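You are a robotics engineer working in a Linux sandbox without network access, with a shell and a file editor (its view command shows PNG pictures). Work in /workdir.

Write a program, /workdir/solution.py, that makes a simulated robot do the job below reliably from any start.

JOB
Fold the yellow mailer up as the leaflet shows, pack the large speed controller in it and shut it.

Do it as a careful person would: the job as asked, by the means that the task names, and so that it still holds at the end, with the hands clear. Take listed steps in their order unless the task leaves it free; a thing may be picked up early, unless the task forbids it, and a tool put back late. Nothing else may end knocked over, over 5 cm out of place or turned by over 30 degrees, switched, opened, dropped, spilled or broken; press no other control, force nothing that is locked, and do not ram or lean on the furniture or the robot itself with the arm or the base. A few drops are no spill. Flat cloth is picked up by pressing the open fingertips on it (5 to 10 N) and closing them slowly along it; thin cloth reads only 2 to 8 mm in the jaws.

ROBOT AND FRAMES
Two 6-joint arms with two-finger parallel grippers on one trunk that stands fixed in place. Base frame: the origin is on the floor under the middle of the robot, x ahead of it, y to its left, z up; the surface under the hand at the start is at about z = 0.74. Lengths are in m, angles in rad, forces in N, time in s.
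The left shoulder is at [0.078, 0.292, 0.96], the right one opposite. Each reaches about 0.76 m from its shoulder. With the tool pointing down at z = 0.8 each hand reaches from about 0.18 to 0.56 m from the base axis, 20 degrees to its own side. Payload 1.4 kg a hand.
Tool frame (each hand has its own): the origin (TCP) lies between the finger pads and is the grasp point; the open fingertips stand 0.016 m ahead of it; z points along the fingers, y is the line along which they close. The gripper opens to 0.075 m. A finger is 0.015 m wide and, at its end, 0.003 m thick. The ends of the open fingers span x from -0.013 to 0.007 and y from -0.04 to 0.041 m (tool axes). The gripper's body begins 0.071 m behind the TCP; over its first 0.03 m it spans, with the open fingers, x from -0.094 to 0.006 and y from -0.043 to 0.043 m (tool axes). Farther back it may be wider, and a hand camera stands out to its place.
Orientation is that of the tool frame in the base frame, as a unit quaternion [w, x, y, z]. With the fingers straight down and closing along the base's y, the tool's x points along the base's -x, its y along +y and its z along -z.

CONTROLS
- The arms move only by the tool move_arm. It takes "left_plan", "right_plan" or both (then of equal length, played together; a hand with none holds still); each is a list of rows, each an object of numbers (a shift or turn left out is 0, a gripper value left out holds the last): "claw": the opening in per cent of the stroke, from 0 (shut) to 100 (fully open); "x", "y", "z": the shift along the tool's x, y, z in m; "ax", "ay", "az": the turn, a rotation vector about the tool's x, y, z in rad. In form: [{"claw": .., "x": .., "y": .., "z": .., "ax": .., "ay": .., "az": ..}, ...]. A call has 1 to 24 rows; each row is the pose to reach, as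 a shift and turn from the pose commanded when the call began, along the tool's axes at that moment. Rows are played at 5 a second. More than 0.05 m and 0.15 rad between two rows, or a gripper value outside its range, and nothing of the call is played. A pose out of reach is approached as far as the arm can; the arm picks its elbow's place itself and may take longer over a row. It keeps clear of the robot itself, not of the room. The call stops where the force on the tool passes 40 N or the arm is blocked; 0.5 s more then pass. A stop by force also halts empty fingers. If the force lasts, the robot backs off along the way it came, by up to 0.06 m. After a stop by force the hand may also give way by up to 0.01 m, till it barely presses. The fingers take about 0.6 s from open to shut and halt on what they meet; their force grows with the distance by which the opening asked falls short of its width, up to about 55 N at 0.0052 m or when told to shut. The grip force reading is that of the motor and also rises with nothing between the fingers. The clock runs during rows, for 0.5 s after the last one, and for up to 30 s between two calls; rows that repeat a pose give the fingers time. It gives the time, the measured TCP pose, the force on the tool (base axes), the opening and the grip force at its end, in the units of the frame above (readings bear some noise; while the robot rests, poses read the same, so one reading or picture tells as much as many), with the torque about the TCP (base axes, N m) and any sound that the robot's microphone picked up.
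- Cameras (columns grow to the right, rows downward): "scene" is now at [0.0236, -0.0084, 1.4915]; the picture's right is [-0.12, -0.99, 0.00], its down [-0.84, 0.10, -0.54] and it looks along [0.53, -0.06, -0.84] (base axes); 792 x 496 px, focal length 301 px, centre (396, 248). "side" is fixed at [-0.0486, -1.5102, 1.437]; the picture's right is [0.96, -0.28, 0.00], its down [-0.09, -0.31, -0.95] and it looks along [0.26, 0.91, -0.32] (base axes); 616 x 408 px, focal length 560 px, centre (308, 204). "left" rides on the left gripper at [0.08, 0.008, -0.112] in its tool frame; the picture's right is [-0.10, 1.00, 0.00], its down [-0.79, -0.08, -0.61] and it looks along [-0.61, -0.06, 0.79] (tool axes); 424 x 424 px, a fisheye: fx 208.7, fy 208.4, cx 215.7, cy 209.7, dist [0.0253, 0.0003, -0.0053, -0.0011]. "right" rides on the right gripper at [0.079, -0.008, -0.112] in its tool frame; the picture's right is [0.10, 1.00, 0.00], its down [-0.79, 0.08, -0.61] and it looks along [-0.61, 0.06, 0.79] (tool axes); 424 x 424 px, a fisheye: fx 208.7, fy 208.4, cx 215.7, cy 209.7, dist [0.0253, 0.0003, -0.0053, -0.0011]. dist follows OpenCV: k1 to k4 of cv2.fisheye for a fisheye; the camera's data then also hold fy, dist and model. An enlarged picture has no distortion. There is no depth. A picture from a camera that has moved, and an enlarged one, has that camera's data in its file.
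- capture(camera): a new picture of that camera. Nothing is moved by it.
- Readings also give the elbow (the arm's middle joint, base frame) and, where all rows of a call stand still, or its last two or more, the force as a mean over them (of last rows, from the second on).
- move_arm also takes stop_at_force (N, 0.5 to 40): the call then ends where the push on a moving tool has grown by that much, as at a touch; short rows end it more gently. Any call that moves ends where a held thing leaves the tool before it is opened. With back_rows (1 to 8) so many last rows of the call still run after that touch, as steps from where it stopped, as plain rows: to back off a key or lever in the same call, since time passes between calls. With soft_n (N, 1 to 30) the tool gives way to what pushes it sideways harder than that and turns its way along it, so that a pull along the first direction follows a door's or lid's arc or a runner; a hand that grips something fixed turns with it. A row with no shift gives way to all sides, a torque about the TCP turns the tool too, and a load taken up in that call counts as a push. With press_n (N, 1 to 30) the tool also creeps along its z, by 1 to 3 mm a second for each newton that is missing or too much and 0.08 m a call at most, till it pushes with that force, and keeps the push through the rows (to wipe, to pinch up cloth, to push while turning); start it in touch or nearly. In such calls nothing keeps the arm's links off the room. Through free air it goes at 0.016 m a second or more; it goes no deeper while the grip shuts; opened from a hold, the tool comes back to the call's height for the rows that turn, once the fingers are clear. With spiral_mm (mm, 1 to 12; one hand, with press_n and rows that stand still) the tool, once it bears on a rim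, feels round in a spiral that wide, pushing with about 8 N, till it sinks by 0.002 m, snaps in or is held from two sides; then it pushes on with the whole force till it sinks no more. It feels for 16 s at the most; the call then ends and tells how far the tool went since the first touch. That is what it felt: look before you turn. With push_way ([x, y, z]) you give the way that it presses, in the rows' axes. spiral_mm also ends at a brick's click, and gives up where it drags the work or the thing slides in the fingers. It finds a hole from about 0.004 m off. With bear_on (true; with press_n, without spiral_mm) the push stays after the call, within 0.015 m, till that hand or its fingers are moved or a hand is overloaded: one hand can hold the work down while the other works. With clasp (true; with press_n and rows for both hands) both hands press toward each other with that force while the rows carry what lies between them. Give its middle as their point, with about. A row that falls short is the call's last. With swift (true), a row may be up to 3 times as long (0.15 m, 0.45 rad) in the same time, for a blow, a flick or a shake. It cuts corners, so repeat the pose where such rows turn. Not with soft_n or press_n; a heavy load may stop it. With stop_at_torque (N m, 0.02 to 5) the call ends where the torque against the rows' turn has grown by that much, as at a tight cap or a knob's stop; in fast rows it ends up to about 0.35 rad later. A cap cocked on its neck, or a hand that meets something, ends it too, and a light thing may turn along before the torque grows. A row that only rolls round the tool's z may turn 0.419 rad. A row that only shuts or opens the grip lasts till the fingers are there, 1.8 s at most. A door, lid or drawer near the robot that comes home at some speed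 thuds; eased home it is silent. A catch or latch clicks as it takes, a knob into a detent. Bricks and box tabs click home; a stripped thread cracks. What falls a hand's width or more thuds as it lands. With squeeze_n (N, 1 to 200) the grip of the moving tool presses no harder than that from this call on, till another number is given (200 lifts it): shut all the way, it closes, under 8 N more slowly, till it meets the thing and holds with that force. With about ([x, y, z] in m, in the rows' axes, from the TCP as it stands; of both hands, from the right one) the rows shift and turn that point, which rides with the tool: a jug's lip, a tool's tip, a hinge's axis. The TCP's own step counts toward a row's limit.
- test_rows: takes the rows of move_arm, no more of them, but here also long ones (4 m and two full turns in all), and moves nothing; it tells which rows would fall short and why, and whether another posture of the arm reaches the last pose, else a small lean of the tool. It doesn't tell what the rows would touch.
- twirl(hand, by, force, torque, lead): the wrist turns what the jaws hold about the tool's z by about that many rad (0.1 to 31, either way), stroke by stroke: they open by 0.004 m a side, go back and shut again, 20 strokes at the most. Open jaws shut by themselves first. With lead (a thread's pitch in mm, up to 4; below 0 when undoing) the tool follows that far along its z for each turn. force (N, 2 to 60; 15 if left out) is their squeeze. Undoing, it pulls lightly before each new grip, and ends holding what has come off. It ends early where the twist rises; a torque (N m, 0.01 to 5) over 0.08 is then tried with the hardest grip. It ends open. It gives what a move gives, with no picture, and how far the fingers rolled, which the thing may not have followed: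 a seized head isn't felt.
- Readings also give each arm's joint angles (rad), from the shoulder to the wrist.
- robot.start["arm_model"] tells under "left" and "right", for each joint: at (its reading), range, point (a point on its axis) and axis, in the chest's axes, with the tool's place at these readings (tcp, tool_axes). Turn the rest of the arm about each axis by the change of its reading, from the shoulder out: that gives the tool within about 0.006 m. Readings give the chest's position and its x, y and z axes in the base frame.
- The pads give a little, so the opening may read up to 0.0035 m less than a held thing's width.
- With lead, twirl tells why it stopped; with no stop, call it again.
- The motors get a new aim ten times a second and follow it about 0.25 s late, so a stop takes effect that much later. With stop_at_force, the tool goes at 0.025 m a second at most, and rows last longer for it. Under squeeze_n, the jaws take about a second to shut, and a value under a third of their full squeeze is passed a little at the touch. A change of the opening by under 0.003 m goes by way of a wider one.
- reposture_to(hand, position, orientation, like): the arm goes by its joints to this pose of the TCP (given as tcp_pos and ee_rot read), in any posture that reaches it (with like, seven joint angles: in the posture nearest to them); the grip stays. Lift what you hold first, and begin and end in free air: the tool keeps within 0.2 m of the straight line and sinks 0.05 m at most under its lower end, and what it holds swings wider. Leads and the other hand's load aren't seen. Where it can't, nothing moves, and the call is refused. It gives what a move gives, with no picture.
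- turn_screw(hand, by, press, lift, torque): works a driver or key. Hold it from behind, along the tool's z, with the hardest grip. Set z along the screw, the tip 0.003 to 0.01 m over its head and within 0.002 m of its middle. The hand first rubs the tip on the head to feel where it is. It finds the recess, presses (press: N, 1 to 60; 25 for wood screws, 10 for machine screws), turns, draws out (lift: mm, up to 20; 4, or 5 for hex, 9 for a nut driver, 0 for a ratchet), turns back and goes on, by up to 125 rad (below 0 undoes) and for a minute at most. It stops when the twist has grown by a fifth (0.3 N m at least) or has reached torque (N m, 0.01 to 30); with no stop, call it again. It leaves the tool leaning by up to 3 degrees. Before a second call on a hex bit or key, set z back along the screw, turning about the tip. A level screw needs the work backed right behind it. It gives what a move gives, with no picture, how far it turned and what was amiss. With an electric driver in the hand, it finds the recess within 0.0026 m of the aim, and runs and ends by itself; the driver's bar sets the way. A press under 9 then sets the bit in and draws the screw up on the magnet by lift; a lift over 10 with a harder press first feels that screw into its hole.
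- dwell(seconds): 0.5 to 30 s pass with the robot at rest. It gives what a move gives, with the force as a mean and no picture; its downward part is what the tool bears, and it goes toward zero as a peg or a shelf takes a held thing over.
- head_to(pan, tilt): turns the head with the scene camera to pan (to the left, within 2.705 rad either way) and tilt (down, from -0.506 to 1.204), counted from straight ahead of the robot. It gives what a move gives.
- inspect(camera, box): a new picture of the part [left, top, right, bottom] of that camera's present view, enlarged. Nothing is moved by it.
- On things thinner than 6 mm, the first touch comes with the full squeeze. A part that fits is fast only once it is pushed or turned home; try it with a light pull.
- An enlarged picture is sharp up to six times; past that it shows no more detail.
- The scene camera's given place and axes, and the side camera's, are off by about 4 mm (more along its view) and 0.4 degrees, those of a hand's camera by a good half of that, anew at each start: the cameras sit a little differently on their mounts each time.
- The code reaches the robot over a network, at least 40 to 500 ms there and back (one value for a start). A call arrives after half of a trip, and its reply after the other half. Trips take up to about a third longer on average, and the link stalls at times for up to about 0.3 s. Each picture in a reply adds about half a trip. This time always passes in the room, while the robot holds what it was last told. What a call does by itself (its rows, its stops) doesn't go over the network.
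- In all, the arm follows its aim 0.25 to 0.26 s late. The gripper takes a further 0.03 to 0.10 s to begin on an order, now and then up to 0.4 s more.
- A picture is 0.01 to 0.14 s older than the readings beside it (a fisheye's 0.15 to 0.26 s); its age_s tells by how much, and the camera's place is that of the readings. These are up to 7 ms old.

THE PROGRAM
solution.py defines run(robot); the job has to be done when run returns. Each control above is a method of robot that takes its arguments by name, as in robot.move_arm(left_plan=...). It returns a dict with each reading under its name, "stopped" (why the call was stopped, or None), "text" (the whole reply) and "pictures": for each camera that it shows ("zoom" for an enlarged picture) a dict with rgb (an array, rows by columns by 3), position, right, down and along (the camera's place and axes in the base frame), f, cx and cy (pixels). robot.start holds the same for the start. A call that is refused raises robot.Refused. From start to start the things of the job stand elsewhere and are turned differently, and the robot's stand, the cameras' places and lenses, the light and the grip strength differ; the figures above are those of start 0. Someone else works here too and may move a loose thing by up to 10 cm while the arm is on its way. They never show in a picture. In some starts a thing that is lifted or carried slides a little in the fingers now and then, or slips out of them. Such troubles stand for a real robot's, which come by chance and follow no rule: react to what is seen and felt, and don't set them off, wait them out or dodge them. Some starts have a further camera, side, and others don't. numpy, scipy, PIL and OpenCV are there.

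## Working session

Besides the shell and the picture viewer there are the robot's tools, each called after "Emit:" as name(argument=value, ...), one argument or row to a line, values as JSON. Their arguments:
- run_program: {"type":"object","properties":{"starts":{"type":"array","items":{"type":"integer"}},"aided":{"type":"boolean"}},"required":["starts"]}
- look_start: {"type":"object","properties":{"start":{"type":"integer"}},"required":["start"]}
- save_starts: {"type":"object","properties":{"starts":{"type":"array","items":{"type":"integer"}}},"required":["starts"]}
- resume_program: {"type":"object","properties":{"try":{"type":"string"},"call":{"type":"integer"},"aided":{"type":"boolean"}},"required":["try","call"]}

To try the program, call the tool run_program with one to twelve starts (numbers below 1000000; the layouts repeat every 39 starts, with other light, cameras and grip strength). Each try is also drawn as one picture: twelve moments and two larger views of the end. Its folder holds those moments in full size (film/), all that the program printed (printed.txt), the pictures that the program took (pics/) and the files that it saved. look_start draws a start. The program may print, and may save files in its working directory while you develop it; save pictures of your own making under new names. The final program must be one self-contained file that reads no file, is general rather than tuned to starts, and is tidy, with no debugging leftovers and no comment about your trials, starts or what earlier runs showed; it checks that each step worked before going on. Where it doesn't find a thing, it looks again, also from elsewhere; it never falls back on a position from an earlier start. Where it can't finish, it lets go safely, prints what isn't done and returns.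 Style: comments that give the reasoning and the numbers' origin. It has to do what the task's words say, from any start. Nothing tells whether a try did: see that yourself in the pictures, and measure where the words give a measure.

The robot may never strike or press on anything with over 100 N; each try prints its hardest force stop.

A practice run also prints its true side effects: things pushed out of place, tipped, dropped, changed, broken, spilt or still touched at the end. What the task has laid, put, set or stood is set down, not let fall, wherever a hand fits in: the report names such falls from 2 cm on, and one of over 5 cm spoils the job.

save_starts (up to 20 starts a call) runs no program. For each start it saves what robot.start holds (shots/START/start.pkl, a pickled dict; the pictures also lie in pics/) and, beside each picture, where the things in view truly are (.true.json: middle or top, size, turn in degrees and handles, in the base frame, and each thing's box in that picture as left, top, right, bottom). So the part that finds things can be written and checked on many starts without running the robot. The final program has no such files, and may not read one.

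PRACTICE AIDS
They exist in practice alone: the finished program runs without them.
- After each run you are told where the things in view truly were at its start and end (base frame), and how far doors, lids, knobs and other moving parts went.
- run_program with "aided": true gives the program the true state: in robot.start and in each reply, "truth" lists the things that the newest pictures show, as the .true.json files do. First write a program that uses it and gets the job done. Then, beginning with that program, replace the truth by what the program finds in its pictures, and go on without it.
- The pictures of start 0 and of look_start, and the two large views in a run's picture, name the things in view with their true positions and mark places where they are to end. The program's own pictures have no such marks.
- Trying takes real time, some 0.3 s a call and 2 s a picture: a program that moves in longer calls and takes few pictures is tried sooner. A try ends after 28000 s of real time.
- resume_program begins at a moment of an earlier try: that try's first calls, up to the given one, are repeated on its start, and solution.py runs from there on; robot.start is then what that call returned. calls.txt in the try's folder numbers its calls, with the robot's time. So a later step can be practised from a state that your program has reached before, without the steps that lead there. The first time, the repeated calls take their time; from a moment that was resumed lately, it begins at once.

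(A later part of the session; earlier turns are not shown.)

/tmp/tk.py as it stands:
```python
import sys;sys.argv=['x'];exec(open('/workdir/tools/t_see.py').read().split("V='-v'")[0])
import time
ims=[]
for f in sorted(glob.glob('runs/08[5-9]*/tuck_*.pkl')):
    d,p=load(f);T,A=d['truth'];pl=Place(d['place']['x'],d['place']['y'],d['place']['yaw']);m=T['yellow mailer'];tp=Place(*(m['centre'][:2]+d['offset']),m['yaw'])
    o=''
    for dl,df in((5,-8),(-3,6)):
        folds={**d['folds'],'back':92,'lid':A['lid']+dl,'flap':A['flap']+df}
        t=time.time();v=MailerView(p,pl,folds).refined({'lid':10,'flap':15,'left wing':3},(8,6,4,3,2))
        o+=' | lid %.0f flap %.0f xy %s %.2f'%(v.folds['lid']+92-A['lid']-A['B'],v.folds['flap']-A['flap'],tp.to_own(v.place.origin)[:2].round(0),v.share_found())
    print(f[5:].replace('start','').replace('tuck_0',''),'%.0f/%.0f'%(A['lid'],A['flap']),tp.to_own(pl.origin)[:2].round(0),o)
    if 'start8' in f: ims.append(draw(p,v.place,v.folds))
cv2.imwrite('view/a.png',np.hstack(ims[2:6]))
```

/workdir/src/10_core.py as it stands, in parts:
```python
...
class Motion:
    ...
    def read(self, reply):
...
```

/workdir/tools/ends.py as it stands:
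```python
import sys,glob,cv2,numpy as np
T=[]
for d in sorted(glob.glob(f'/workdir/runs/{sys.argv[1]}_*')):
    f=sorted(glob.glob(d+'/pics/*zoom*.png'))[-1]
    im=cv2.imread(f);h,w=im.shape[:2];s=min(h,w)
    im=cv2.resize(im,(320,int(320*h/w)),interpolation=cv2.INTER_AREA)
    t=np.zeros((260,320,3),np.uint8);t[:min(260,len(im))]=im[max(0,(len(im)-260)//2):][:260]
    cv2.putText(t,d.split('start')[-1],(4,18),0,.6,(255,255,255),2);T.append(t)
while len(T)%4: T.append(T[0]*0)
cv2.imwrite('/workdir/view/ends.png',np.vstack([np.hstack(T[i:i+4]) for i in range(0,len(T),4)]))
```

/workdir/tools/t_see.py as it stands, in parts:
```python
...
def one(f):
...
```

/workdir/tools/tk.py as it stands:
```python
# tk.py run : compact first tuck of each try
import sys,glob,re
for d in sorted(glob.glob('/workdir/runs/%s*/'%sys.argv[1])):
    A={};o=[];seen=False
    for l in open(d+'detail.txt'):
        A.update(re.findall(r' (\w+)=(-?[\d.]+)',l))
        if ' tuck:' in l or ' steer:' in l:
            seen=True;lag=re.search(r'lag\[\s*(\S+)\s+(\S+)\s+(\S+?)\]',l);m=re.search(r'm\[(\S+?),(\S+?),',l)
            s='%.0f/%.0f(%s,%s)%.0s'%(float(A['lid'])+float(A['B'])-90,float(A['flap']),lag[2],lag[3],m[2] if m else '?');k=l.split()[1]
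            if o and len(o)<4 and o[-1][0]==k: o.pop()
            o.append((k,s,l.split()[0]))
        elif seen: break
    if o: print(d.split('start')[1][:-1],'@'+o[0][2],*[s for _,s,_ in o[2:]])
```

Emit:
run_program(
  starts=[232,71,72,73,78,79,83,85,86],
  aided=true,
)

```text
start 232: the program ran to its end; ended at 1253 s after 519 calls; force stops 0; side effects: none; picture: runs/116_start232/film.png
truly, at the start (base frame, m): yellow mailer middle [0.369, 0.15, 0.741], turned 7.0 degrees; large speed controller middle [0.354, -0.073, 0.758], turned -14.0 degrees; yellow mailer inside top [0.368, 0.154, 0.743], turned 7.0 degrees; yellow mailer left front ear middle [0.277, 0.062, 0.741], turned to -0.0 degrees (shut 90.0, open 0.0); orange plug middle [0.267, -0.198, 0.746], turned 0.0 degrees; blue plug middle [0.322, -0.198, 0.746], turned 0.0 degrees; red plug middle [0.212, -0.201, 0.746], turned 0.0 degrees; yellow mailer front wall middle [0.378, 0.073, 0.741], turned to 0.0 degrees (shut 90.0, open 0.0); yellow mailer back wall middle [0.36, 0.228, 0.741], turned to -0.0 degrees (shut 90.0, open 0.0); yellow mailer left back ear middle [0.258, 0.214, 0.741], turned to 0.0 degrees (shut 90.0, open 0.0); yellow mailer lid middle [0.351, 0.304, 0.741], turned to -0.0 degrees (shut 90.0, open 0.0); yellow mailer left lid wing middle [0.26, 0.293, 0.741], turned to 0.0 degrees (shut 90.0, open 0.0); yellow mailer left outer wall middle [0.26, 0.137, 0.741], turned to -0.0 degrees (shut 90.0, open 0.0); yellow mailer left wall top middle [0.23, 0.134, 0.741], turned to -0.0 degrees (shut 90.0, open 0.0); yellow mailer left inner wall middle [0.201, 0.13, 0.741], turned to -0.0 degrees (shut 90.0, open 0.0); yellow mailer tuck flap middle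 [0.342, 0.376, 0.741], turned to -0.0 degrees (shut 90.0, open 0.0)
truly, at the end (base frame, m): yellow mailer middle [0.405, 0.057, 0.741], turned -83.0 degrees; large speed controller middle [0.414, 0.055, 0.761], turned 11.0 degrees; yellow mailer inside top [0.409, 0.058, 0.743], turned -83.0 degrees; orange plug middle [0.267, -0.431, 0.746], turned -180.0 degrees; blue plug middle [0.322, -0.431, 0.746], turned -180.0 degrees; orange lead middle [0.27, -0.315, 0.743]; red plug middle [0.212, -0.429, 0.746], turned -180.0 degrees; blue lead middle [0.325, -0.315, 0.743]; red lead middle [0.215, -0.315, 0.743]; orange plug middle [0.267, -0.198, 0.746], turned 0.0 degrees; blue plug middle [0.322, -0.198, 0.746], turned 0.0 degrees; red plug middle [0.212, -0.201, 0.746], turned 0.0 degrees; yellow mailer left wall top middle [0.395, 0.137, 0.795], turned to 85.7 degrees (shut 90.0, open 0.0); yellow mailer left front ear middle [0.365, 0.133, 0.767], turned to 89.4 degrees (shut 90.0, open 0.0); yellow mailer left outer wall middle [0.394, 0.14, 0.768], turned to 89.5 degrees (shut 90.0, open 0.0); yellow mailer left inner wall middle [0.395, 0.133, 0.769], turned to 93.5 degrees (shut 90.0, open 0.0)
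truly, parts that move: yellow mailer left front ear turns from 90 (shut) to 0 (open) degrees: -0 at the start, -23.4 to 149.7 on the way, 89.4 at the end; yellow mailer front wall turns from 90 (shut) to 0 (open) degrees: 0 at the start, -0.3 to 144.7 on the way, 89 at the end; yellow mailer back wall turns from 90 (shut) to 0 (open) degrees: -0 at the start, -0 to 147.7 on the way, 91.4 at the end; yellow mailer left back ear turns from 90 (shut) to 0 (open) degrees: 0 at the start, -26.9 to 152.2 on the way, 89.4 at the end; yellow mailer lid turns from 90 (shut) to 0 (open) degrees: -0 at the start, -5.2 to 91.2 on the way, 91.1 at the end; yellow mailer left lid wing turns from 90 (shut) to 0 (open) degrees: 0 at the start, 0 to 165.7 on the way, 93.8 at the end; yellow mailer left outer wall turns from 90 (shut) to 0 (open) degrees: -0 at the start, -1.6 to 90.5 on the way, 89.5 at the end; yellow mailer left wall top turns from 90 (shut) to 0 (open) degrees: -0 at the start, -3.1 to 98.1 on the way, 85.7 at the end

start 71: the program ran to its end; ended at 1367 s after 513 calls; force stops 0; side effects: none; picture: runs/116_start71/film.png
truly, at the start (base frame, m): yellow mailer middle [0.429, 0.141, 0.741], turned -111.0 degrees; large speed controller middle [0.545, -0.133, 0.758], turned -125.0 degrees; yellow mailer inside top [0.433, 0.14, 0.743], turned -111.0 degrees; red lead middle [0.315, -0.465, 0.743]; yellow mailer front wall middle [0.357, 0.169, 0.741], turned to 0.0 degrees (shut 90.0, open 0.0); red plug middle [0.312, -0.351, 0.746], turned 0.0 degrees; yellow mailer left front ear middle [0.395, 0.264, 0.741], turned to -0.0 degrees (shut 90.0, open 0.0); orange lead middle [0.37, -0.465, 0.743]; orange plug middle [0.367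, -0.349, 0.746], turned 0.0 degrees; blue lead middle [0.425, -0.465, 0.743]; red plug middle [0.312, -0.579, 0.746], turned 180.0 degrees; yellow mailer left outer wall middle [0.469, 0.244, 0.741], turned to -0.0 degrees (shut 90.0, open 0.0); blue plug middle [0.422, -0.349, 0.746], turned 0.0 degrees; yellow mailer left wall top middle [0.48, 0.272, 0.741], turned to -0.0 degrees (shut 90.0, open 0.0); yellow mailer right front ear middle [0.321, 0.074, 0.741], turned to 0.0 degrees (shut 90.0, open 0.0); orange plug middle [0.367, -0.581, 0.746], turned 180.0 degrees
truly, at the end (base frame, m): yellow mailer middle [0.405, 0.076, 0.741], turned -83.0 degrees; large speed controller middle [0.415, 0.074, 0.761], turned -173.0 degrees; yellow mailer inside top [0.409, 0.076, 0.743], turned -83.0 degrees; red plug middle [0.312, -0.351, 0.746], turned 0.0 degrees; orange plug middle [0.367, -0.349, 0.746], turned 0.0 degrees; red lead middle [0.315, -0.465, 0.743]; orange lead middle [0.37, -0.465, 0.743]; blue plug middle [0.422, -0.349, 0.746], turned 0.0 degrees; blue lead middle [0.425, -0.465, 0.743]; red plug middle [0.312, -0.579, 0.746], turned 180.0 degrees; yellow mailer left wall top middle [0.395, 0.155, 0.795], turned to 85.4 degrees (shut 90.0, open 0.0); orange plug middle [0.367, -0.581, 0.746], turned 180.0 degrees; yellow mailer left front ear middle [0.367, 0.152, 0.766], turned to 89.4 degrees (shut 90.0, open 0.0); yellow mailer left outer wall middle [0.395, 0.159, 0.768], turned to 89.5 degrees (shut 90.0, open 0.0); yellow mailer left inner wall middle [0.396, 0.152, 0.769], turned to 93.8 degrees (shut 90.0, open 0.0); yellow mailer left lid wing middle [0.399, 0.146, 0.773], turned to 95.0 degrees (shut 90.0, open 0.0)
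truly, parts that move: yellow mailer front wall turns from 90 (shut) to 0 (open) degrees: 0 at the start, 0 to 147.1 on the way, 91.4 at the end; yellow mailer left front ear turns from 90 (shut) to 0 (open) degrees: -0 at the start, -29.1 to 150.4 on the way, 89.4 at the end; yellow mailer left outer wall turns from 90 (shut) to 0 (open) degrees: -0 at the start, -0.8 to 90.5 on the way, 89.5 at the end; yellow mailer left wall top turns from 90 (shut) to 0 (open) degrees: -0 at the start, -2.4 to 98.7 on the way, 85.4 at the end; yellow mailer right front ear turns from 90 (shut) to 0 (open) degrees: 0 at the start, -29.1 to 150.1 on the way, 89.4 at the end; yellow mailer left inner wall turns from 90 (shut) to 0 (open) degrees: -0 at the start, -0 to 109.1 on the way, 93.8 at the end; yellow mailer back wall turns from 90 (shut) to 0 (open) degrees: 0 at the start, 0 to 147.6 on the way, 89.1 at the end; yellow mailer left back ear turns from 90 (shut) to 0 (open) degrees: 0 at the start, -26.7 to 153.8 on the way, 89.4 at the end

start 72: the program ran to its end; ended at 1234 s after 520 calls; force stops 0; side effects: none; picture: runs/116_start72/film.png
truly, at the start (base frame, m): yellow mailer middle [0.408, -0.014, 0.741], turned -22.0 degrees; large speed controller middle [0.487, -0.231, 0.758], turned 156.0 degrees; yellow mailer inside top [0.41, -0.01, 0.743], turned -22.0 degrees; red plug middle [0.262, -0.529, 0.746], turned 180.0 degrees; orange plug middle [0.317, -0.531, 0.746], turned 180.0 degrees; blue plug middle [0.372, -0.531, 0.746], turned 180.0 degrees; red lead middle [0.265, -0.415, 0.743]; yellow mailer left inner wall middle [0.252, 0.049, 0.741], turned to -0.0 degrees (shut 90.0, open 0.0); orange lead middle [0.32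, -0.415, 0.743]; yellow mailer left wall top middle [0.279, 0.038, 0.741], turned to -0.0 degrees (shut 90.0, open 0.0); yellow mailer left outer wall middle [0.306, 0.027, 0.741], turned to -0.0 degrees (shut 90.0, open 0.0); yellow mailer left back ear middle [0.342, 0.095, 0.741], turned to 0.0 degrees (shut 90.0, open 0.0); blue lead middle [0.375, -0.415, 0.743]; yellow mailer left front ear middle [0.285, -0.047, 0.741], turned to -0.0 degrees (shut 90.0, open 0.0); yellow mailer left lid wing middle [0.381, 0.164, 0.741], turned to 0.0 degrees (shut 90.0, open 0.0); yellow mailer back wall middle [0.437, 0.059, 0.741], turned to -0.0 degrees (shut 90.0, open 0.0)
truly, at the end (base frame, m): yellow mailer middle [0.396, 0.064, 0.741], turned -83.0 degrees; large speed controller middle [0.402, 0.062, 0.761], turned -170.0 degrees; yellow mailer inside top [0.4, 0.064, 0.743], turned -83.0 degrees; red lead middle [0.265, -0.415, 0.743]; orange lead middle [0.32, -0.415, 0.743]; red plug middle [0.262, -0.301, 0.746], turned 0.0 degrees; orange plug middle [0.317, -0.299, 0.746], turned 0.0 degrees; blue lead middle [0.375, -0.415, 0.743]; blue plug middle [0.372, -0.299, 0.746], turned 0.0 degrees; red plug middle [0.262, -0.529, 0.746], turned 180.0 degrees; orange plug middle [0.317, -0.531, 0.746], turned 180.0 degrees; blue plug middle [0.372, -0.531, 0.746], turned 180.0 degrees; yellow mailer left wall top middle [0.386, 0.143, 0.795], turned to 85.6 degrees (shut 90.0, open 0.0); yellow mailer left front ear middle [0.357, 0.139, 0.767], turned to 89.4 degrees (shut 90.0, open 0.0); yellow mailer left outer wall middle [0.386, 0.147, 0.768], turned to 89.5 degrees (shut 90.0, open 0.0); yellow mailer left inner wall middle [0.386, 0.14, 0.769], turned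 to 93.6 degrees (shut 90.0, open 0.0)
truly, parts that move: yellow mailer left inner wall turns from 90 (shut) to 0 (open) degrees: -0 at the start, -0 to 105.2 on the way, 93.6 at the end; yellow mailer left wall top turns from 90 (shut) to 0 (open) degrees: -0 at the start, -3.2 to 98.3 on the way, 85.6 at the end; yellow mailer left outer wall turns from 90 (shut) to 0 (open) degrees: -0 at the start, -1.6 to 90.5 on the way, 89.5 at the end; yellow mailer left back ear turns from 90 (shut) to 0 (open) degrees: 0 at the start, -26.4 to 155.4 on the way, 89.4 at the end; yellow mailer left front ear turns from 90 (shut) to 0 (open) degrees: -0 at the start, -21.8 to 151.1 on the way, 89.4 at the end; yellow mailer left lid wing turns from 90 (shut) to 0 (open) degrees: 0 at the start, 0 to 159.6 on the way, 94 at the end; yellow mailer back wall turns from 90 (shut) to 0 (open) degrees: -0 at the start, -0 to 147.5 on the way, 91.4 at the end; yellow mailer tuck flap turns from 90 (shut) to 0 (open) degrees: -0 at the start, -5 to 118.7 on the way, 88.4 at the end

start 73: the program ran to its end; ended at 1343 s after 531 calls; force stops 1, the hardest at 40 N; side effects: none; picture: runs/116_start73/film.png
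truly, at the start (base frame, m): yellow mailer middle [0.444, 0.002, 0.741], turned -110.0 degrees; large speed controller middle [0.657, -0.182, 0.758], turned 132.0 degrees; yellow mailer inside top [0.448, 0.001, 0.743], turned -110.0 degrees; yellow mailer front wall middle [0.372, 0.029, 0.741], turned to 0.0 degrees (shut 90.0, open 0.0); yellow mailer left front ear middle [0.408, 0.125, 0.741], turned to -0.0 degrees (shut 90.0, open 0.0); yellow mailer right front ear middle [0.337, -0.067, 0.741], turned to -0.0 degrees (shut 90.0, open 0.0); yellow mailer right inner wall middle [0.385, -0.156, 0.741], turned to -0.0 degrees (shut 90.0, open 0.0); yellow mailer right wall top middle [0.395, -0.129, 0.741], turned to -0.0 degrees (shut 90.0, open 0.0); yellow mailer right outer wall middle [0.406, -0.101, 0.741], turned to -0.0 degrees (shut 90.0, open 0.0); yellow mailer left outer wall middle [0.483, 0.105, 0.741], turned to -0.0 degrees (shut 90.0, open 0.0); yellow mailer left wall top middle [0.493, 0.133, 0.741], turned to -0.0 degrees (shut 90.0, open 0.0); yellow mailer right back ear middle [0.48, -0.12, 0.741], turned to 0.0 degrees (shut 90.0, open 0.0); yellow mailer left inner wall middle [0.503, 0.16, 0.741], turned to -0.0 degrees (shut 90.0, open 0.0); red plug middle [0.362, -0.351, 0.746], turned 0.0 degrees; yellow mailer back wall middle [0.518, -0.025, 0.741], turned to -0.0 degrees (shut 90.0, open 0.0); orange plug middle [0.417, -0.348, 0.746], turned 0.0 degrees
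truly, at the end (base frame, m): yellow mailer middle [0.391, 0.075, 0.741], turned -82.0 degrees; large speed controller middle [0.397, 0.074, 0.761], turned 100.0 degrees; yellow mailer inside top [0.395, 0.075, 0.743], turned -82.0 degrees; red plug middle [0.362, -0.351, 0.746], turned 0.0 degrees; red lead middle [0.365, -0.465, 0.743]; orange plug middle [0.417, -0.348, 0.746], turned 0.0 degrees; orange lead middle [0.42, -0.465, 0.743]; blue plug middle [0.472, -0.348, 0.746], turned 0.0 degrees; yellow mailer left wall top middle [0.38, 0.154, 0.795], turned to 85.4 degrees (shut 90.0, open 0.0); red plug middle [0.362, -0.579, 0.746], turned -180.0 degrees; yellow mailer left front ear middle [0.351, 0.15, 0.767], turned to 89.4 degrees (shut 90.0, open 0.0); blue lead middle [0.475, -0.465, 0.743]; yellow mailer left outer wall middle [0.38, 0.157, 0.768], turned to 89.5 degrees (shut 90.0, open 0.0); yellow mailer left inner wall middle [0.381, 0.15, 0.769], turned to 93.8 degrees (shut 90.0, open 0.0); yellow mailer left lid wing middle [0.382, 0.145, 0.773], turned to 94.6 degrees (shut 90.0, open 0.0); yellow mailer left back ear middle [0.408, 0.158, 0.766], turned to 89.4 degrees (shut 90.0, open 0.0)
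truly, parts that move: yellow mailer front wall turns from 90 (shut) to 0 (open) degrees: 0 at the start, 0 to 145.3 on the way, 88.9 at the end; yellow mailer left front ear turns from 90 (shut) to 0 (open) degrees: -0 at the start, -25.3 to 151 on the way, 89.4 at the end; yellow mailer right front ear turns from 90 (shut) to 0 (open) degrees: -0 at the start, -25.3 to 150.5 on the way, 89.4 at the end; yellow mailer right inner wall turns from 90 (shut) to 0 (open) degrees: -0 at the start, -0 to 109 on the way, 94.1 at the end; yellow mailer right wall top turns from 90 (shut) to 0 (open) degrees: -0 at the start, -3.7 to 98.5 on the way, 85.1 at the end; yellow mailer right outer wall turns from 90 (shut) to 0 (open) degrees: -0 at the start, -1.7 to 90.5 on the way, 89.5 at the end; yellow mailer left outer wall turns from 90 (shut) to 0 (open) degrees: -0 at the start, -1.6 to 90.5 on the way, 89.5 at the end; yellow mailer left wall top turns from 90 (shut) to 0 (open) degrees: -0 at the start, -3.1 to 98.1 on the way, 85.4 at the end

start 78: the program ran to its end; ended at 1228 s after 530 calls; force stops 0; side effects: none; picture: runs/116_start78/film.png
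truly, at the start (base frame, m): yellow mailer middle [0.349, 0.117, 0.741], turned -29.0 degrees; large speed controller middle [0.391, -0.152, 0.758], turned 13.0 degrees; yellow mailer inside top [0.351, 0.121, 0.743], turned -29.0 degrees; yellow mailer left outer wall middle [0.254, 0.171, 0.741], turned to -0.0 degrees (shut 90.0, open 0.0); yellow mailer left back ear middle [0.298, 0.234, 0.741], turned to 0.0 degrees (shut 90.0, open 0.0); yellow mailer left wall top middle [0.228, 0.186, 0.741], turned to -0.0 degrees (shut 90.0, open 0.0); yellow mailer left inner wall middle [0.202, 0.2, 0.741], turned to -0.0 degrees (shut 90.0, open 0.0); yellow mailer right front ear middle [0.401, 0.0, 0.741], turned to -0.0 degrees (shut 90.0, open 0.0); yellow mailer left front ear middle [0.223, 0.101, 0.741], turned to -0.0 degrees (shut 90.0, open 0.0); yellow mailer back wall middle [0.388, 0.185, 0.741], turned to -0.0 degrees (shut 90.0, open 0.0); yellow mailer front wall middle [0.311, 0.05, 0.741], turned to 0.0 degrees (shut 90.0, open 0.0); yellow mailer left lid wing middle [0.346, 0.297, 0.741], turned to 0.0 degrees (shut 90.0, open 0.0); yellow mailer lid middle [0.425, 0.252, 0.741], turned to -0.0 degrees (shut 90.0, open 0.0); blue plug middle [0.322, -0.349, 0.746], turned 0.0 degrees; orange plug middle [0.267, -0.349, 0.746], turned 0.0 degrees; yellow mailer right outer wall middle [0.445, 0.063, 0.741], turned to -0.0 degrees (shut 90.0, open 0.0)
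truly, at the end (base frame, m): yellow mailer middle [0.418, 0.053, 0.741], turned -83.0 degrees; large speed controller middle [0.428, 0.054, 0.761], turned 7.0 degrees; yellow mailer inside top [0.422, 0.053, 0.743], turned -83.0 degrees; orange plug middle [0.267, -0.349, 0.746], turned 0.0 degrees; blue plug middle [0.322, -0.349, 0.746], turned 0.0 degrees; red plug middle [0.212, -0.351, 0.746], turned 0.0 degrees; orange lead middle [0.27, -0.465, 0.743]; blue lead middle [0.325, -0.465, 0.743]; red lead middle [0.215, -0.465, 0.743]; orange plug middle [0.267, -0.581, 0.746], turned 180.0 degrees; blue plug middle [0.322, -0.581, 0.746], turned 180.0 degrees; red plug middle [0.212, -0.579, 0.746], turned 180.0 degrees; yellow mailer left wall top middle [0.408, 0.132, 0.795], turned to 84.2 degrees (shut 90.0, open 0.0); yellow mailer left front ear middle [0.378, 0.128, 0.767], turned to 89.4 degrees (shut 90.0, open 0.0); yellow mailer left outer wall middle [0.408, 0.136, 0.768], turned to 89.5 degrees (shut 90.0, open 0.0); yellow mailer left inner wall middle [0.409, 0.128, 0.769], turned to 95.0 degrees (shut 90.0, open 0.0)
truly, parts that move: yellow mailer left outer wall turns from 90 (shut) to 0 (open) degrees: -0 at the start, -1.2 to 90.6 on the way, 89.5 at the end; yellow mailer left back ear turns from 90 (shut) to 0 (open) degrees: 0 at the start, -25.6 to 151.9 on the way, 89.4 at the end; yellow mailer left wall top turns from 90 (shut) to 0 (open) degrees: -0 at the start, -2.8 to 98.1 on the way, 84.2 at the end; yellow mailer left inner wall turns from 90 (shut) to 0 (open) degrees: -0 at the start, -0 to 108.6 on the way, 95 at the end; yellow mailer right front ear turns from 90 (shut) to 0 (open) degrees: -0 at the start, -27.9 to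 153.2 on the way, 89.4 at the end; yellow mailer left front ear turns from 90 (shut) to 0 (open) degrees: -0 at the start, -27.9 to 149.1 on the way, 89.4 at the end; yellow mailer back wall turns from 90 (shut) to 0 (open) degrees: -0 at the start, -0 to 147.2 on the way, 91 at the end; yellow mailer front wall turns from 90 (shut) to 0 (open) degrees: 0 at the start, -0.3 to 146.9 on the way, 87.9 at the end

start 79: the program ran to its end; ended at 1288 s after 537 calls; force stops 0; side effects: none; picture: runs/116_start79/film.png
truly, at the start (base frame, m): yellow mailer middle [0.332, 0.153, 0.741], turned -103.0 degrees; large speed controller middle [0.402, -0.118, 0.758], turned -2.0 degrees; yellow mailer inside top [0.336, 0.152, 0.743], turned -103.0 degrees; blue lead middle [0.375, -0.415, 0.743]; yellow mailer left outer wall middle [0.356, 0.26, 0.741], turned to -0.0 degrees (shut 90.0, open 0.0); orange lead middle [0.32, -0.415, 0.743]; yellow mailer left front ear middle [0.28, 0.269, 0.741], turned to -0.0 degrees (shut 90.0, open 0.0); blue plug middle [0.372, -0.531, 0.746], turned -180.0 degrees; yellow mailer left wall top middle [0.363, 0.289, 0.741], turned to -0.0 degrees (shut 90.0, open 0.0); orange plug middle [0.317, -0.531, 0.746], turned -180.0 degrees; yellow mailer front wall middle [0.256, 0.17, 0.741], turned to 0.0 degrees (shut 90.0, open 0.0); yellow mailer left inner wall middle [0.369, 0.317, 0.741], turned to -0.0 degrees (shut 90.0, open 0.0); yellow mailer left back ear middle [0.429, 0.235, 0.741], turned to 0.0 degrees (shut 90.0, open 0.0); red lead middle [0.265, -0.415, 0.743]; yellow mailer back wall middle [0.408, 0.135, 0.741], turned to -0.0 degrees (shut 90.0, open 0.0); red plug middle [0.262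, -0.529, 0.746], turned -180.0 degrees
truly, at the end (base frame, m): yellow mailer middle [0.393, 0.073, 0.741], turned -81.0 degrees; large speed controller middle [0.403, 0.072, 0.761], turned 9.0 degrees; yellow mailer inside top [0.397, 0.073, 0.743], turned -81.0 degrees; red lead middle [0.265, -0.415, 0.743]; orange lead middle [0.32, -0.415, 0.743]; red plug middle [0.262, -0.301, 0.746], turned 0.0 degrees; orange plug middle [0.317, -0.298, 0.746], turned 0.0 degrees; blue lead middle [0.375, -0.415, 0.743]; blue plug middle [0.372, -0.298, 0.746], turned 0.0 degrees; red plug middle [0.262, -0.529, 0.746], turned -180.0 degrees; orange plug middle [0.317, -0.531, 0.746], turned -180.0 degrees; blue plug middle [0.372, -0.531, 0.746], turned -180.0 degrees; yellow mailer left wall top middle [0.381, 0.152, 0.795], turned to 85.2 degrees (shut 90.0, open 0.0); yellow mailer left front ear middle [0.352, 0.148, 0.767], turned to 89.4 degrees (shut 90.0, open 0.0); yellow mailer left outer wall middle [0.381, 0.155, 0.768], turned to 89.5 degrees (shut 90.0, open 0.0); yellow mailer left inner wall middle [0.382, 0.148, 0.769], turned to 94.0 degrees (shut 90.0, open 0.0)
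truly, parts that move: yellow mailer left outer wall turns from 90 (shut) to 0 (open) degrees: -0 at the start, -1.4 to 90.5 on the way, 89.5 at the end; yellow mailer left front ear turns from 90 (shut) to 0 (open) degrees: -0 at the start, -21.7 to 152 on the way, 89.4 at the end; yellow mailer left wall top turns from 90 (shut) to 0 (open) degrees: -0 at the start, -3.2 to 98.4 on the way, 85.2 at the end; yellow mailer front wall turns from 90 (shut) to 0 (open) degrees: 0 at the start, 0 to 144.1 on the way, 88.3 at the end; yellow mailer left inner wall turns from 90 (shut) to 0 (open) degrees: -0 at the start, -0.2 to 108.7 on the way, 94 at the end; yellow mailer left back ear turns from 90 (shut) to 0 (open) degrees: 0 at the start, -27.6 to 152 on the way, 89.4 at the end; yellow mailer back wall turns from 90 (shut) to 0 (open) degrees: -0 at the start, -0 to 147.8 on the way, 91.4 at the end; yellow mailer lid turns from 90 (shut) to 0 (open) degrees: -0 at the start, -3.6 to 91.2 on the way, 90.9 at the end

start 83: the program ran to its end; ended at 1308 s after 556 calls; force stops 1, the hardest at 40 N; side effects: none; picture: runs/116_start83/film.png
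truly, at the start (base frame, m): yellow mailer middle [0.3, 0.037, 0.741], turned -80.0 degrees; large speed controller middle [0.527, -0.154, 0.758], turned 86.0 degrees; yellow mailer inside top [0.304, 0.038, 0.743], turned -80.0 degrees; orange plug middle [0.317, -0.531, 0.746], turned 180.0 degrees; blue plug middle [0.372, -0.531, 0.746], turned 180.0 degrees; red plug middle [0.262, -0.529, 0.746], turned 180.0 degrees; orange lead middle [0.32, -0.415, 0.743]; red lead middle [0.265, -0.415, 0.743]; blue lead middle [0.375, -0.415, 0.743]; yellow mailer left outer wall middle [0.281, 0.146, 0.741], turned to -0.0 degrees (shut 90.0, open 0.0); yellow mailer left wall top middle [0.276, 0.175, 0.741], turned to -0.0 degrees (shut 90.0, open 0.0); yellow mailer left back ear middle [0.358, 0.151, 0.741], turned to 0.0 degrees (shut 90.0, open 0.0); yellow mailer left inner wall middle [0.271, 0.204, 0.741], turned to -0.0 degrees (shut 90.0, open 0.0); yellow mailer left front ear middle [0.207, 0.125, 0.741], turned to -0.0 degrees (shut 90.0, open 0.0); yellow mailer back wall middle [0.377, 0.051, 0.741], turned to -0.0 degrees (shut 90.0, open 0.0); yellow mailer left lid wing middle [0.437, 0.153, 0.741], turned to 0.0 degrees (shut 90.0, open 0.0)
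truly, at the end (base frame, m): yellow mailer middle [0.398, 0.06, 0.741], turned -82.0 degrees; large speed controller middle [0.402, 0.06, 0.761], turned 98.0 degrees; yellow mailer inside top [0.402, 0.061, 0.743], turned -82.0 degrees; red lead middle [0.265, -0.415, 0.743]; orange lead middle [0.32, -0.415, 0.743]; red plug middle [0.262, -0.301, 0.746], turned 0.0 degrees; orange plug middle [0.317, -0.299, 0.746], turned 0.0 degrees; blue lead middle [0.375, -0.415, 0.743]; blue plug middle [0.372, -0.299, 0.746], turned 0.0 degrees; red plug middle [0.262, -0.529, 0.746], turned 180.0 degrees; orange plug middle [0.317, -0.531, 0.746], turned 180.0 degrees; blue plug middle [0.372, -0.531, 0.746], turned 180.0 degrees; yellow mailer left wall top middle [0.387, 0.14, 0.795], turned to 85.4 degrees (shut 90.0, open 0.0); yellow mailer left front ear middle [0.359, 0.136, 0.766], turned to 89.4 degrees (shut 90.0, open 0.0); yellow mailer left outer wall middle [0.387, 0.143, 0.768], turned to 89.5 degrees (shut 90.0, open 0.0); yellow mailer left inner wall middle [0.388, 0.136, 0.769], turned to 93.8 degrees (shut 90.0, open 0.0)
truly, parts that move: yellow mailer left outer wall turns from 90 (shut) to 0 (open) degrees: -0 at the start, -1.3 to 90.5 on the way, 89.5 at the end; yellow mailer left wall top turns from 90 (shut) to 0 (open) degrees: -0 at the start, -2.9 to 98.3 on the way, 85.4 at the end; yellow mailer left back ear turns from 90 (shut) to 0 (open) degrees: 0 at the start, -25.9 to 153.4 on the way, 89.4 at the end; yellow mailer left inner wall turns from 90 (shut) to 0 (open) degrees: -0 at the start, -0 to 108.3 on the way, 93.8 at the end; yellow mailer left front ear turns from 90 (shut) to 0 (open) degrees: -0 at the start, -27.1 to 151.8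 on the way, 89.4 at the end; yellow mailer back wall turns from 90 (shut) to 0 (open) degrees: -0 at the start, -0 to 147.3 on the way, 88.4 at the end; yellow mailer left lid wing turns from 90 (shut) to 0 (open) degrees: 0 at the start, 0 to 165.4 on the way, 94.8 at the end; yellow mailer lid turns from 90 (shut) to 0 (open) degrees: -0 at the start, -5.1 to 94.3 on the way, 94.3 at the end

start 85: the program ran to its end; ended at 1480 s after 600 calls; force stops 0; side effects: none; picture: runs/116_start85/film.png
truly, at the start (base frame, m): yellow mailer middle [0.386, 0.234, 0.741], turned 4.0 degrees; large speed controller middle [0.467, -0.082, 0.758], turned -104.0 degrees; yellow mailer inside top [0.385, 0.238, 0.743], turned 4.0 degrees; orange plug middle [0.317, -0.431, 0.746], turned 180.0 degrees; red plug middle [0.262, -0.429, 0.746], turned 180.0 degrees; orange lead middle [0.32, -0.315, 0.743]; yellow mailer lid middle [0.376, 0.388, 0.741], turned to -0.0 degrees (shut 90.0, open 0.0); red lead middle [0.265, -0.315, 0.743]; yellow mailer back wall middle [0.381, 0.312, 0.741], turned to -0.0 degrees (shut 90.0, open 0.0); blue plug middle [0.372, -0.431, 0.746], turned 180.0 degrees; blue lead middle [0.375, -0.315, 0.743]; yellow mailer left lid wing middle [0.285, 0.383, 0.741], turned to 0.0 degrees (shut 90.0, open 0.0); yellow mailer tuck flap middle [0.371, 0.46, 0.741], turned to -0.0 degrees (shut 90.0, open 0.0); yellow mailer left back ear middle [0.279, 0.303, 0.741], turned to 0.0 degrees (shut 90.0, open 0.0); yellow mailer right lid wing middle [0.467, 0.394, 0.741], turned to 0.0 degrees (shut 90.0, open 0.0); yellow mailer right back ear middle [0.483, 0.317, 0.741], turned to 0.0 degrees (shut 90.0, open 0.0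)
truly, at the end (base frame, m): yellow mailer middle [0.4, 0.068, 0.741], turned -81.0 degrees; large speed controller middle [0.4, 0.067, 0.761], turned -170.0 degrees; yellow mailer inside top [0.404, 0.068, 0.743], turned -81.0 degrees; red plug middle [0.262, -0.429, 0.746], turned 180.0 degrees; orange plug middle [0.317, -0.431, 0.746], turned 180.0 degrees; red lead middle [0.265, -0.315, 0.743]; orange lead middle [0.32, -0.315, 0.743]; blue plug middle [0.372, -0.431, 0.746], turned 180.0 degrees; blue lead middle [0.375, -0.315, 0.743]; red plug middle [0.262, -0.201, 0.746], turned 0.0 degrees; orange plug middle [0.317, -0.199, 0.746], turned 0.0 degrees; blue plug middle [0.372, -0.199, 0.746], turned 0.0 degrees; yellow mailer left wall top middle [0.388, 0.147, 0.795], turned to 85.7 degrees (shut 90.0, open 0.0); yellow mailer left front ear middle [0.359, 0.143, 0.767], turned to 89.4 degrees (shut 90.0, open 0.0); yellow mailer left outer wall middle [0.387, 0.15, 0.768], turned to 89.5 degrees (shut 90.0, open 0.0); yellow mailer left inner wall middle [0.388, 0.143, 0.769], turned to 93.5 degrees (shut 90.0, open 0.0)
truly, parts that move: yellow mailer lid turns from 90 (shut) to 0 (open) degrees: -0 at the start, -3.3 to 91.3 on the way, 91.1 at the end; yellow mailer back wall turns from 90 (shut) to 0 (open) degrees: -0 at the start, -0 to 145.9 on the way, 91.4 at the end; yellow mailer left lid wing turns from 90 (shut) to 0 (open) degrees: 0 at the start, 0 to 166.5 on the way, 95 at the end; yellow mailer tuck flap turns from 90 (shut) to 0 (open) degrees: -0 at the start, -5.5 to 115.9 on the way, 88.4 at the end; yellow mailer left back ear turns from 90 (shut) to 0 (open) degrees: 0 at the start, -22 to 155.5 on the way, 89.4 at the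 end; yellow mailer right lid wing turns from 90 (shut) to 0 (open) degrees: 0 at the start, 0 to 166.6 on the way, 93.8 at the end; yellow mailer right back ear turns from 90 (shut) to 0 (open) degrees: 0 at the start, -22 to 153.3 on the way, 89.4 at the end; yellow mailer left outer wall turns from 90 (shut) to 0 (open) degrees: -0 at the start, -1.5 to 90.5 on the way, 89.5 at the end

start 86: the program ran to its end; ended at 1286 s after 553 calls; force stops 0; side effects: none; picture: runs/116_start86/film.png
truly, at the start (base frame, m): yellow mailer middle [0.416, 0.102, 0.741], turned 126.0 degrees; large speed controller middle [0.479, -0.162, 0.758], turned 62.0 degrees; yellow mailer inside top [0.412, 0.1, 0.743], turned 126.0 degrees; orange lead middle [0.27, -0.465, 0.743]; blue lead middle [0.325, -0.465, 0.743]; red lead middle [0.215, -0.465, 0.743]; yellow mailer right back ear middle [0.294, 0.141, 0.741], turned to 0.0 degrees (shut 90.0, open 0.0); orange plug middle [0.267, -0.349, 0.746], turned 0.0 degrees; blue plug middle [0.322, -0.349, 0.746], turned 0.0 degrees; yellow mailer right outer wall middle [0.351, 0.192, 0.741], turned to -0.0 degrees (shut 90.0, open 0.0); yellow mailer right wall top middle [0.334, 0.216, 0.741], turned to -0.0 degrees (shut 90.0, open 0.0); red plug middle [0.212, -0.351, 0.746], turned 0.0 degrees; yellow mailer right inner wall middle [0.317, 0.239, 0.741], turned to -0.0 degrees (shut 90.0, open 0.0); yellow mailer right lid wing middle [0.236, 0.086, 0.741], turned to 0.0 degrees (shut 90.0, open 0.0); orange plug middle [0.267, -0.581, 0.746], turned 180.0 degrees; blue plug middle [0.322, -0.581, 0.746], turned 180.0 degrees
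truly, at the end (base frame, m): yellow mailer middle [0.399, 0.057, 0.741], turned -80.0 degrees; large speed controller middle [0.404, 0.054, 0.761], turned 10.0 degrees; yellow mailer inside top [0.402, 0.057, 0.743], turned -80.0 degrees; orange plug middle [0.267, -0.349, 0.746], turned 0.0 degrees; blue plug middle [0.322, -0.349, 0.746], turned 0.0 degrees; red plug middle [0.212, -0.351, 0.746], turned 0.0 degrees; orange lead middle [0.27, -0.465, 0.743]; red lead middle [0.215, -0.465, 0.743]; blue lead middle [0.325, -0.465, 0.743]; orange plug middle [0.267, -0.581, 0.746], turned 180.0 degrees; blue plug middle [0.322, -0.581, 0.746], turned 180.0 degrees; red plug middle [0.212, -0.579, 0.746], turned 180.0 degrees; yellow mailer left wall top middle [0.385, 0.136, 0.795], turned to 85.4 degrees (shut 90.0, open 0.0); yellow mailer left front ear middle [0.356, 0.131, 0.766], turned to 89.4 degrees (shut 90.0, open 0.0); yellow mailer left outer wall middle [0.384, 0.139, 0.768], turned to 89.5 degrees (shut 90.0, open 0.0); yellow mailer left inner wall middle [0.385, 0.132, 0.769], turned to 93.8 degrees (shut 90.0, open 0.0)
truly, parts that move: yellow mailer right back ear turns from 90 (shut) to 0 (open) degrees: 0 at the start, -42.8 to 152 on the way, 89.4 at the end; yellow mailer right outer wall turns from 90 (shut) to 0 (open) degrees: -0 at the start, -1.4 to 90.5 on the way, 89.5 at the end; yellow mailer right wall top turns from 90 (shut) to 0 (open) degrees: -0 at the start, -3.6 to 98.1 on the way, 85.4 at the end; yellow mailer right inner wall turns from 90 (shut) to 0 (open) degrees: -0 at the start, -0 to 107.9 on the way, 93.8 at the end; yellow mailer right lid wing turns from 90 (shut) to 0 (open) degrees: 0 at the start, 0 to 163.7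 on the way, 92.8 at the end; yellow mailer right front ear turns from 90 (shut) to 0 (open) degrees: -0 at the start, -28.7 to 150.1 on the way, 89.4 at the end; yellow mailer front wall turns from 90 (shut) to 0 (open) degrees: 0 at the start, 0 to 147.1 on the way, 90.9 at the end; yellow mailer left outer wall turns from 90 (shut) to 0 (open) degrees: -0 at the start, -1.3 to 90.5 on the way, 89.5 at the end
```

```bash
cd /workdir && for d in runs/116*/; do echo $d $(head -1 $d/log.txt); sed -n '/>> shut the lid/,$p' $d/log.txt | cut -c1-150; done
```

```text
runs/116_start232/ MODE 0 /workdir/runs/116_start232
484 >> shut the lid
517 seen_lid 89 {}
518 see t1249 0.401 0.061 -82.7 lid=90 flap=89 rO=85 rbe=93 ERR[-2.3  0.5] 0.3 t0 rO:85/90 lfe:85/89 rfe:86/89 rbe:93/89
DONE
runs/116_start71/ MODE 3 /workdir/runs/116_start71
442 >> shut the lid
474 seen_lid None {}
477 see t1249 0.408 0.072 -82.7 F=91 lid=58 flap=45 rw=91 ERR[-0.6  1.2] 0.3 t0 rfe:86/89 lfe:86/89
477 >> shut the lid
511 seen_lid 90 {}
512 see t1362 0.408 0.072 -83.0 B=90 lid=93 flap=88 rbe=93 ERR[-0.3  0.9] -0.0 t0 lfe:86/89 rfe:86/89
DONE
runs/116_start72/ MODE 1 /workdir/runs/116_start72
463 >> shut the lid
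  TROUBLE ['step', 't', 'tuck', 'steer'] Failed('forced')
482 seen_lid None {}
485 see t1123 0.395 0.062 -82.8 B=84 lid=22 flap=57 ERR[-1.1  0.6] 0.2 t0 
485 >> shut the lid
518 seen_lid 89 {}
519 see t1229 0.398 0.060 -82.6 B=92 lid=92 flap=89 lO=85 lbe=94 ERR[1.9 1. ] 0.4 t0 lO:85/90 lI:97/94 lbe:94/89
DONE
runs/116_start73/ MODE 2 /workdir/runs/116_start73
471 >> shut the lid
  TROUBLE ['step', 't', 'tuck', 'steer'] Failed('forced')
492 seen_lid None {}
495 see t1228 0.403 0.071 -82.6 B=83 lid=42 flap=63 ERR[0.2 1.4] -0.6 t0 
495 >> shut the lid
529 seen_lid 89 {}
530 see t1338 0.406 0.076 -82.5 B=93 lid=89 flap=85 lO=95 rO=80 rfe=89 ERR[-5.8  1.5] -0.5 t0 rO:80/90 lO:95/90
DONE
runs/116_start78/ MODE 1 /workdir/runs/116_start78
471 >> shut the lid
  TROUBLE ['step', 't', 'tuck', 'steer'] Failed('forced')
491 seen_lid None {}
494 see t1119 0.419 0.056 -82.9 B=84 lid=38 lw=91 rO=86 rT=89 rw=89 ERR[-0.  23.7] 0.1 t0 rw:89/93 rT:89/86 lfe:84/89 lbe:86/89 rbe:85/89
494 >> shut the lid
528 seen_lid 89 {}
529 see t1224 0.420 0.060 -83.3 B=92 lid=89 flap=89 lO=95 rO=80 rbe=88 ERR[-4.9  0.3] -0.3 t0 rT:89/86 rO:80/90 lO:95/90 lfe:84/89 rw:89/93 lbe:86/89
DONE
runs/116_start79/ MODE 2 /workdir/runs/116_start79
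482 >> shut the lid
  TROUBLE ['step', 't', 'tuck', 'steer'] Failed('forced')
501 seen_lid None {}
504 see t1181 0.393 0.071 -81.9 B=83 lid=38 flap=64 ERR[-0.3 -0. ] 0.1 t0 rfe:85/89
504 >> shut the lid
535 seen_lid 90 {}
536 see t1283 0.393 0.076 -81.4 B=89 lid=93 flap=88 lO=96 rO=80 rfe=89 ERR[-6.4  0.7] -0.4 t0 lO:96/90 rO:80/90
DONE
runs/116_start83/ MODE 3 /workdir/runs/116_start83
485 >> shut the lid
518 seen_lid None {}
521 see t1204 0.402 0.062 -82.5 B=92 lid=44 flap=62 lT=86 ERR[-0.4  0.2] 0.5 t0 rfe:83/89
521 >> shut the lid
554 seen_lid 90 {}
555 see t1304 0.402 0.064 -82.0 B=89 lid=91 flap=88 rO=84 rbe=93 ERR[-3.5  0.8] -0.0 t0 rO:84/90 rfe:83/89
DONE
runs/116_start85/ MODE 2 /workdir/runs/116_start85
543 >> shut the lid
  TROUBLE ['step', 't', 'tuck', 'steer'] Failed('forced')
566 seen_lid None {}
569 see t1370 0.400 0.069 -81.4 lid=1 flap=63 ERR[-0.3  0.4] 0.6 t0 rfe:86/89
569 >> shut the lid
598 seen_lid 89 {}
599 see t1475 0.401 0.071 -81.3 lid=90 flap=89 rO=85 rbe=94 ERR[-2.3  0.7] -0.3 t0 rO:85/90 rfe:86/89
DONE
runs/116_start86/ MODE 3 /workdir/runs/116_start86
484 >> shut the lid
517 seen_lid None {}
520 see t1182 0.404 0.055 -79.2 B=93 lid=47 flap=30 ERR[0.  0.1] -0.2 t0 rfe:85/89
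520 >> shut the lid
551 seen_lid 89 {}
552 see t1282 0.406 0.054 -79.7 B=90 lid=93 flap=89 lO=85 lbe=95 rT=86 ERR[ 2. -0.] 0.3 t0 lO:85/90 rfe:85/89 lbe:95/89
DONE
```

```bash
cd /workdir && python3 tools/tk.py 116_start232; python3 tools/ends.py 116; python3 - <<'E'
import sys,glob,pickle
sys.argv=['x']
exec(open('/workdir/tools/t_see.py').read().split("V='-v'")[0]);V=False
L=load
for f,lid,flap in (('78/see_049',22,59),('72/see_048',22,59),('73/see_049',32,60),('79/see_050',32,60),('85/see_056',32,60),('78/see_049',32,60),('78/see_049',13,56)):
    f=glob.glob('/workdir/runs/116_start'+f+'*')[-1]
    def load(f):
        d,p=L(f);d['folds'].update(lid=lid,flap=flap);return d,p
    V=True;o=one(f)[0];print(lid,o[:42],re.findall(r'(?:B|lid|flap)=\S+',o))
E
grep -A14 "see t1119" runs/116_start78/log.txt | head -1; awk '$1>=480 && $1<=495' runs/116_start78/detail.txt | grep -o "\(lid\|flap\)=\S*" | tr '\n' ' '
```

```text
232 @490 -2/47(1,2) -0/56(1,1) 6/79(-1,-4) 11/85(-1,2) 21/99(3,3) 38/103(1,2) 48/109(0,0) 53/117(-1,1) 73/121(2,2) 78/101(-3,-5)
22 116_78/494 0.76 lfe:84/89 lbe:86/89 rbe:85 ['B=88', 'lid=21', 'flap=55']
22 116_72/485 0.71  F=90 B=85 lid=20 flap=57  ['B=85', 'lid=20', 'flap=57']
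32 116_73/495 0.70  F=89 B=89 lid=33 flap=65 ['B=89', 'lid=33', 'flap=65']
32 116_79/504 0.73 rfe:85/89 F=88 B=87 lid=33 ['B=87', 'lid=33', 'flap=65']
32 116_85/569 0.67 lw:89/95 rfe:86/89 F=90 B= ['B=87', 'lid=6', 'flap=62']
32 116_78/494 0.56 [-0.1 23.8] 0.1 t0/0 lfe:8 ['B=90', 'lid=30', 'flap=46']
13 116_78/494 0.76 lfe:84/89 lbe:86/89 rbe:85 ['B=91', 'lid=17', 'flap=57']
494 see t1119 0.419 0.056 -82.9 B=84 lid=38 lw=91 rO=86 rT=89 rw=89 ERR[-0.  23.7] 0.1 t0 rw:89/93 rT:89/86 lfe:84/89 lbe:86/89 rbe:85/89
flap=57 lid=2.9 flap=80 lid=10 flap=84 lid=12 flap=96 lid=22 flap=104 lid=35 flap=58 lid=15 
```

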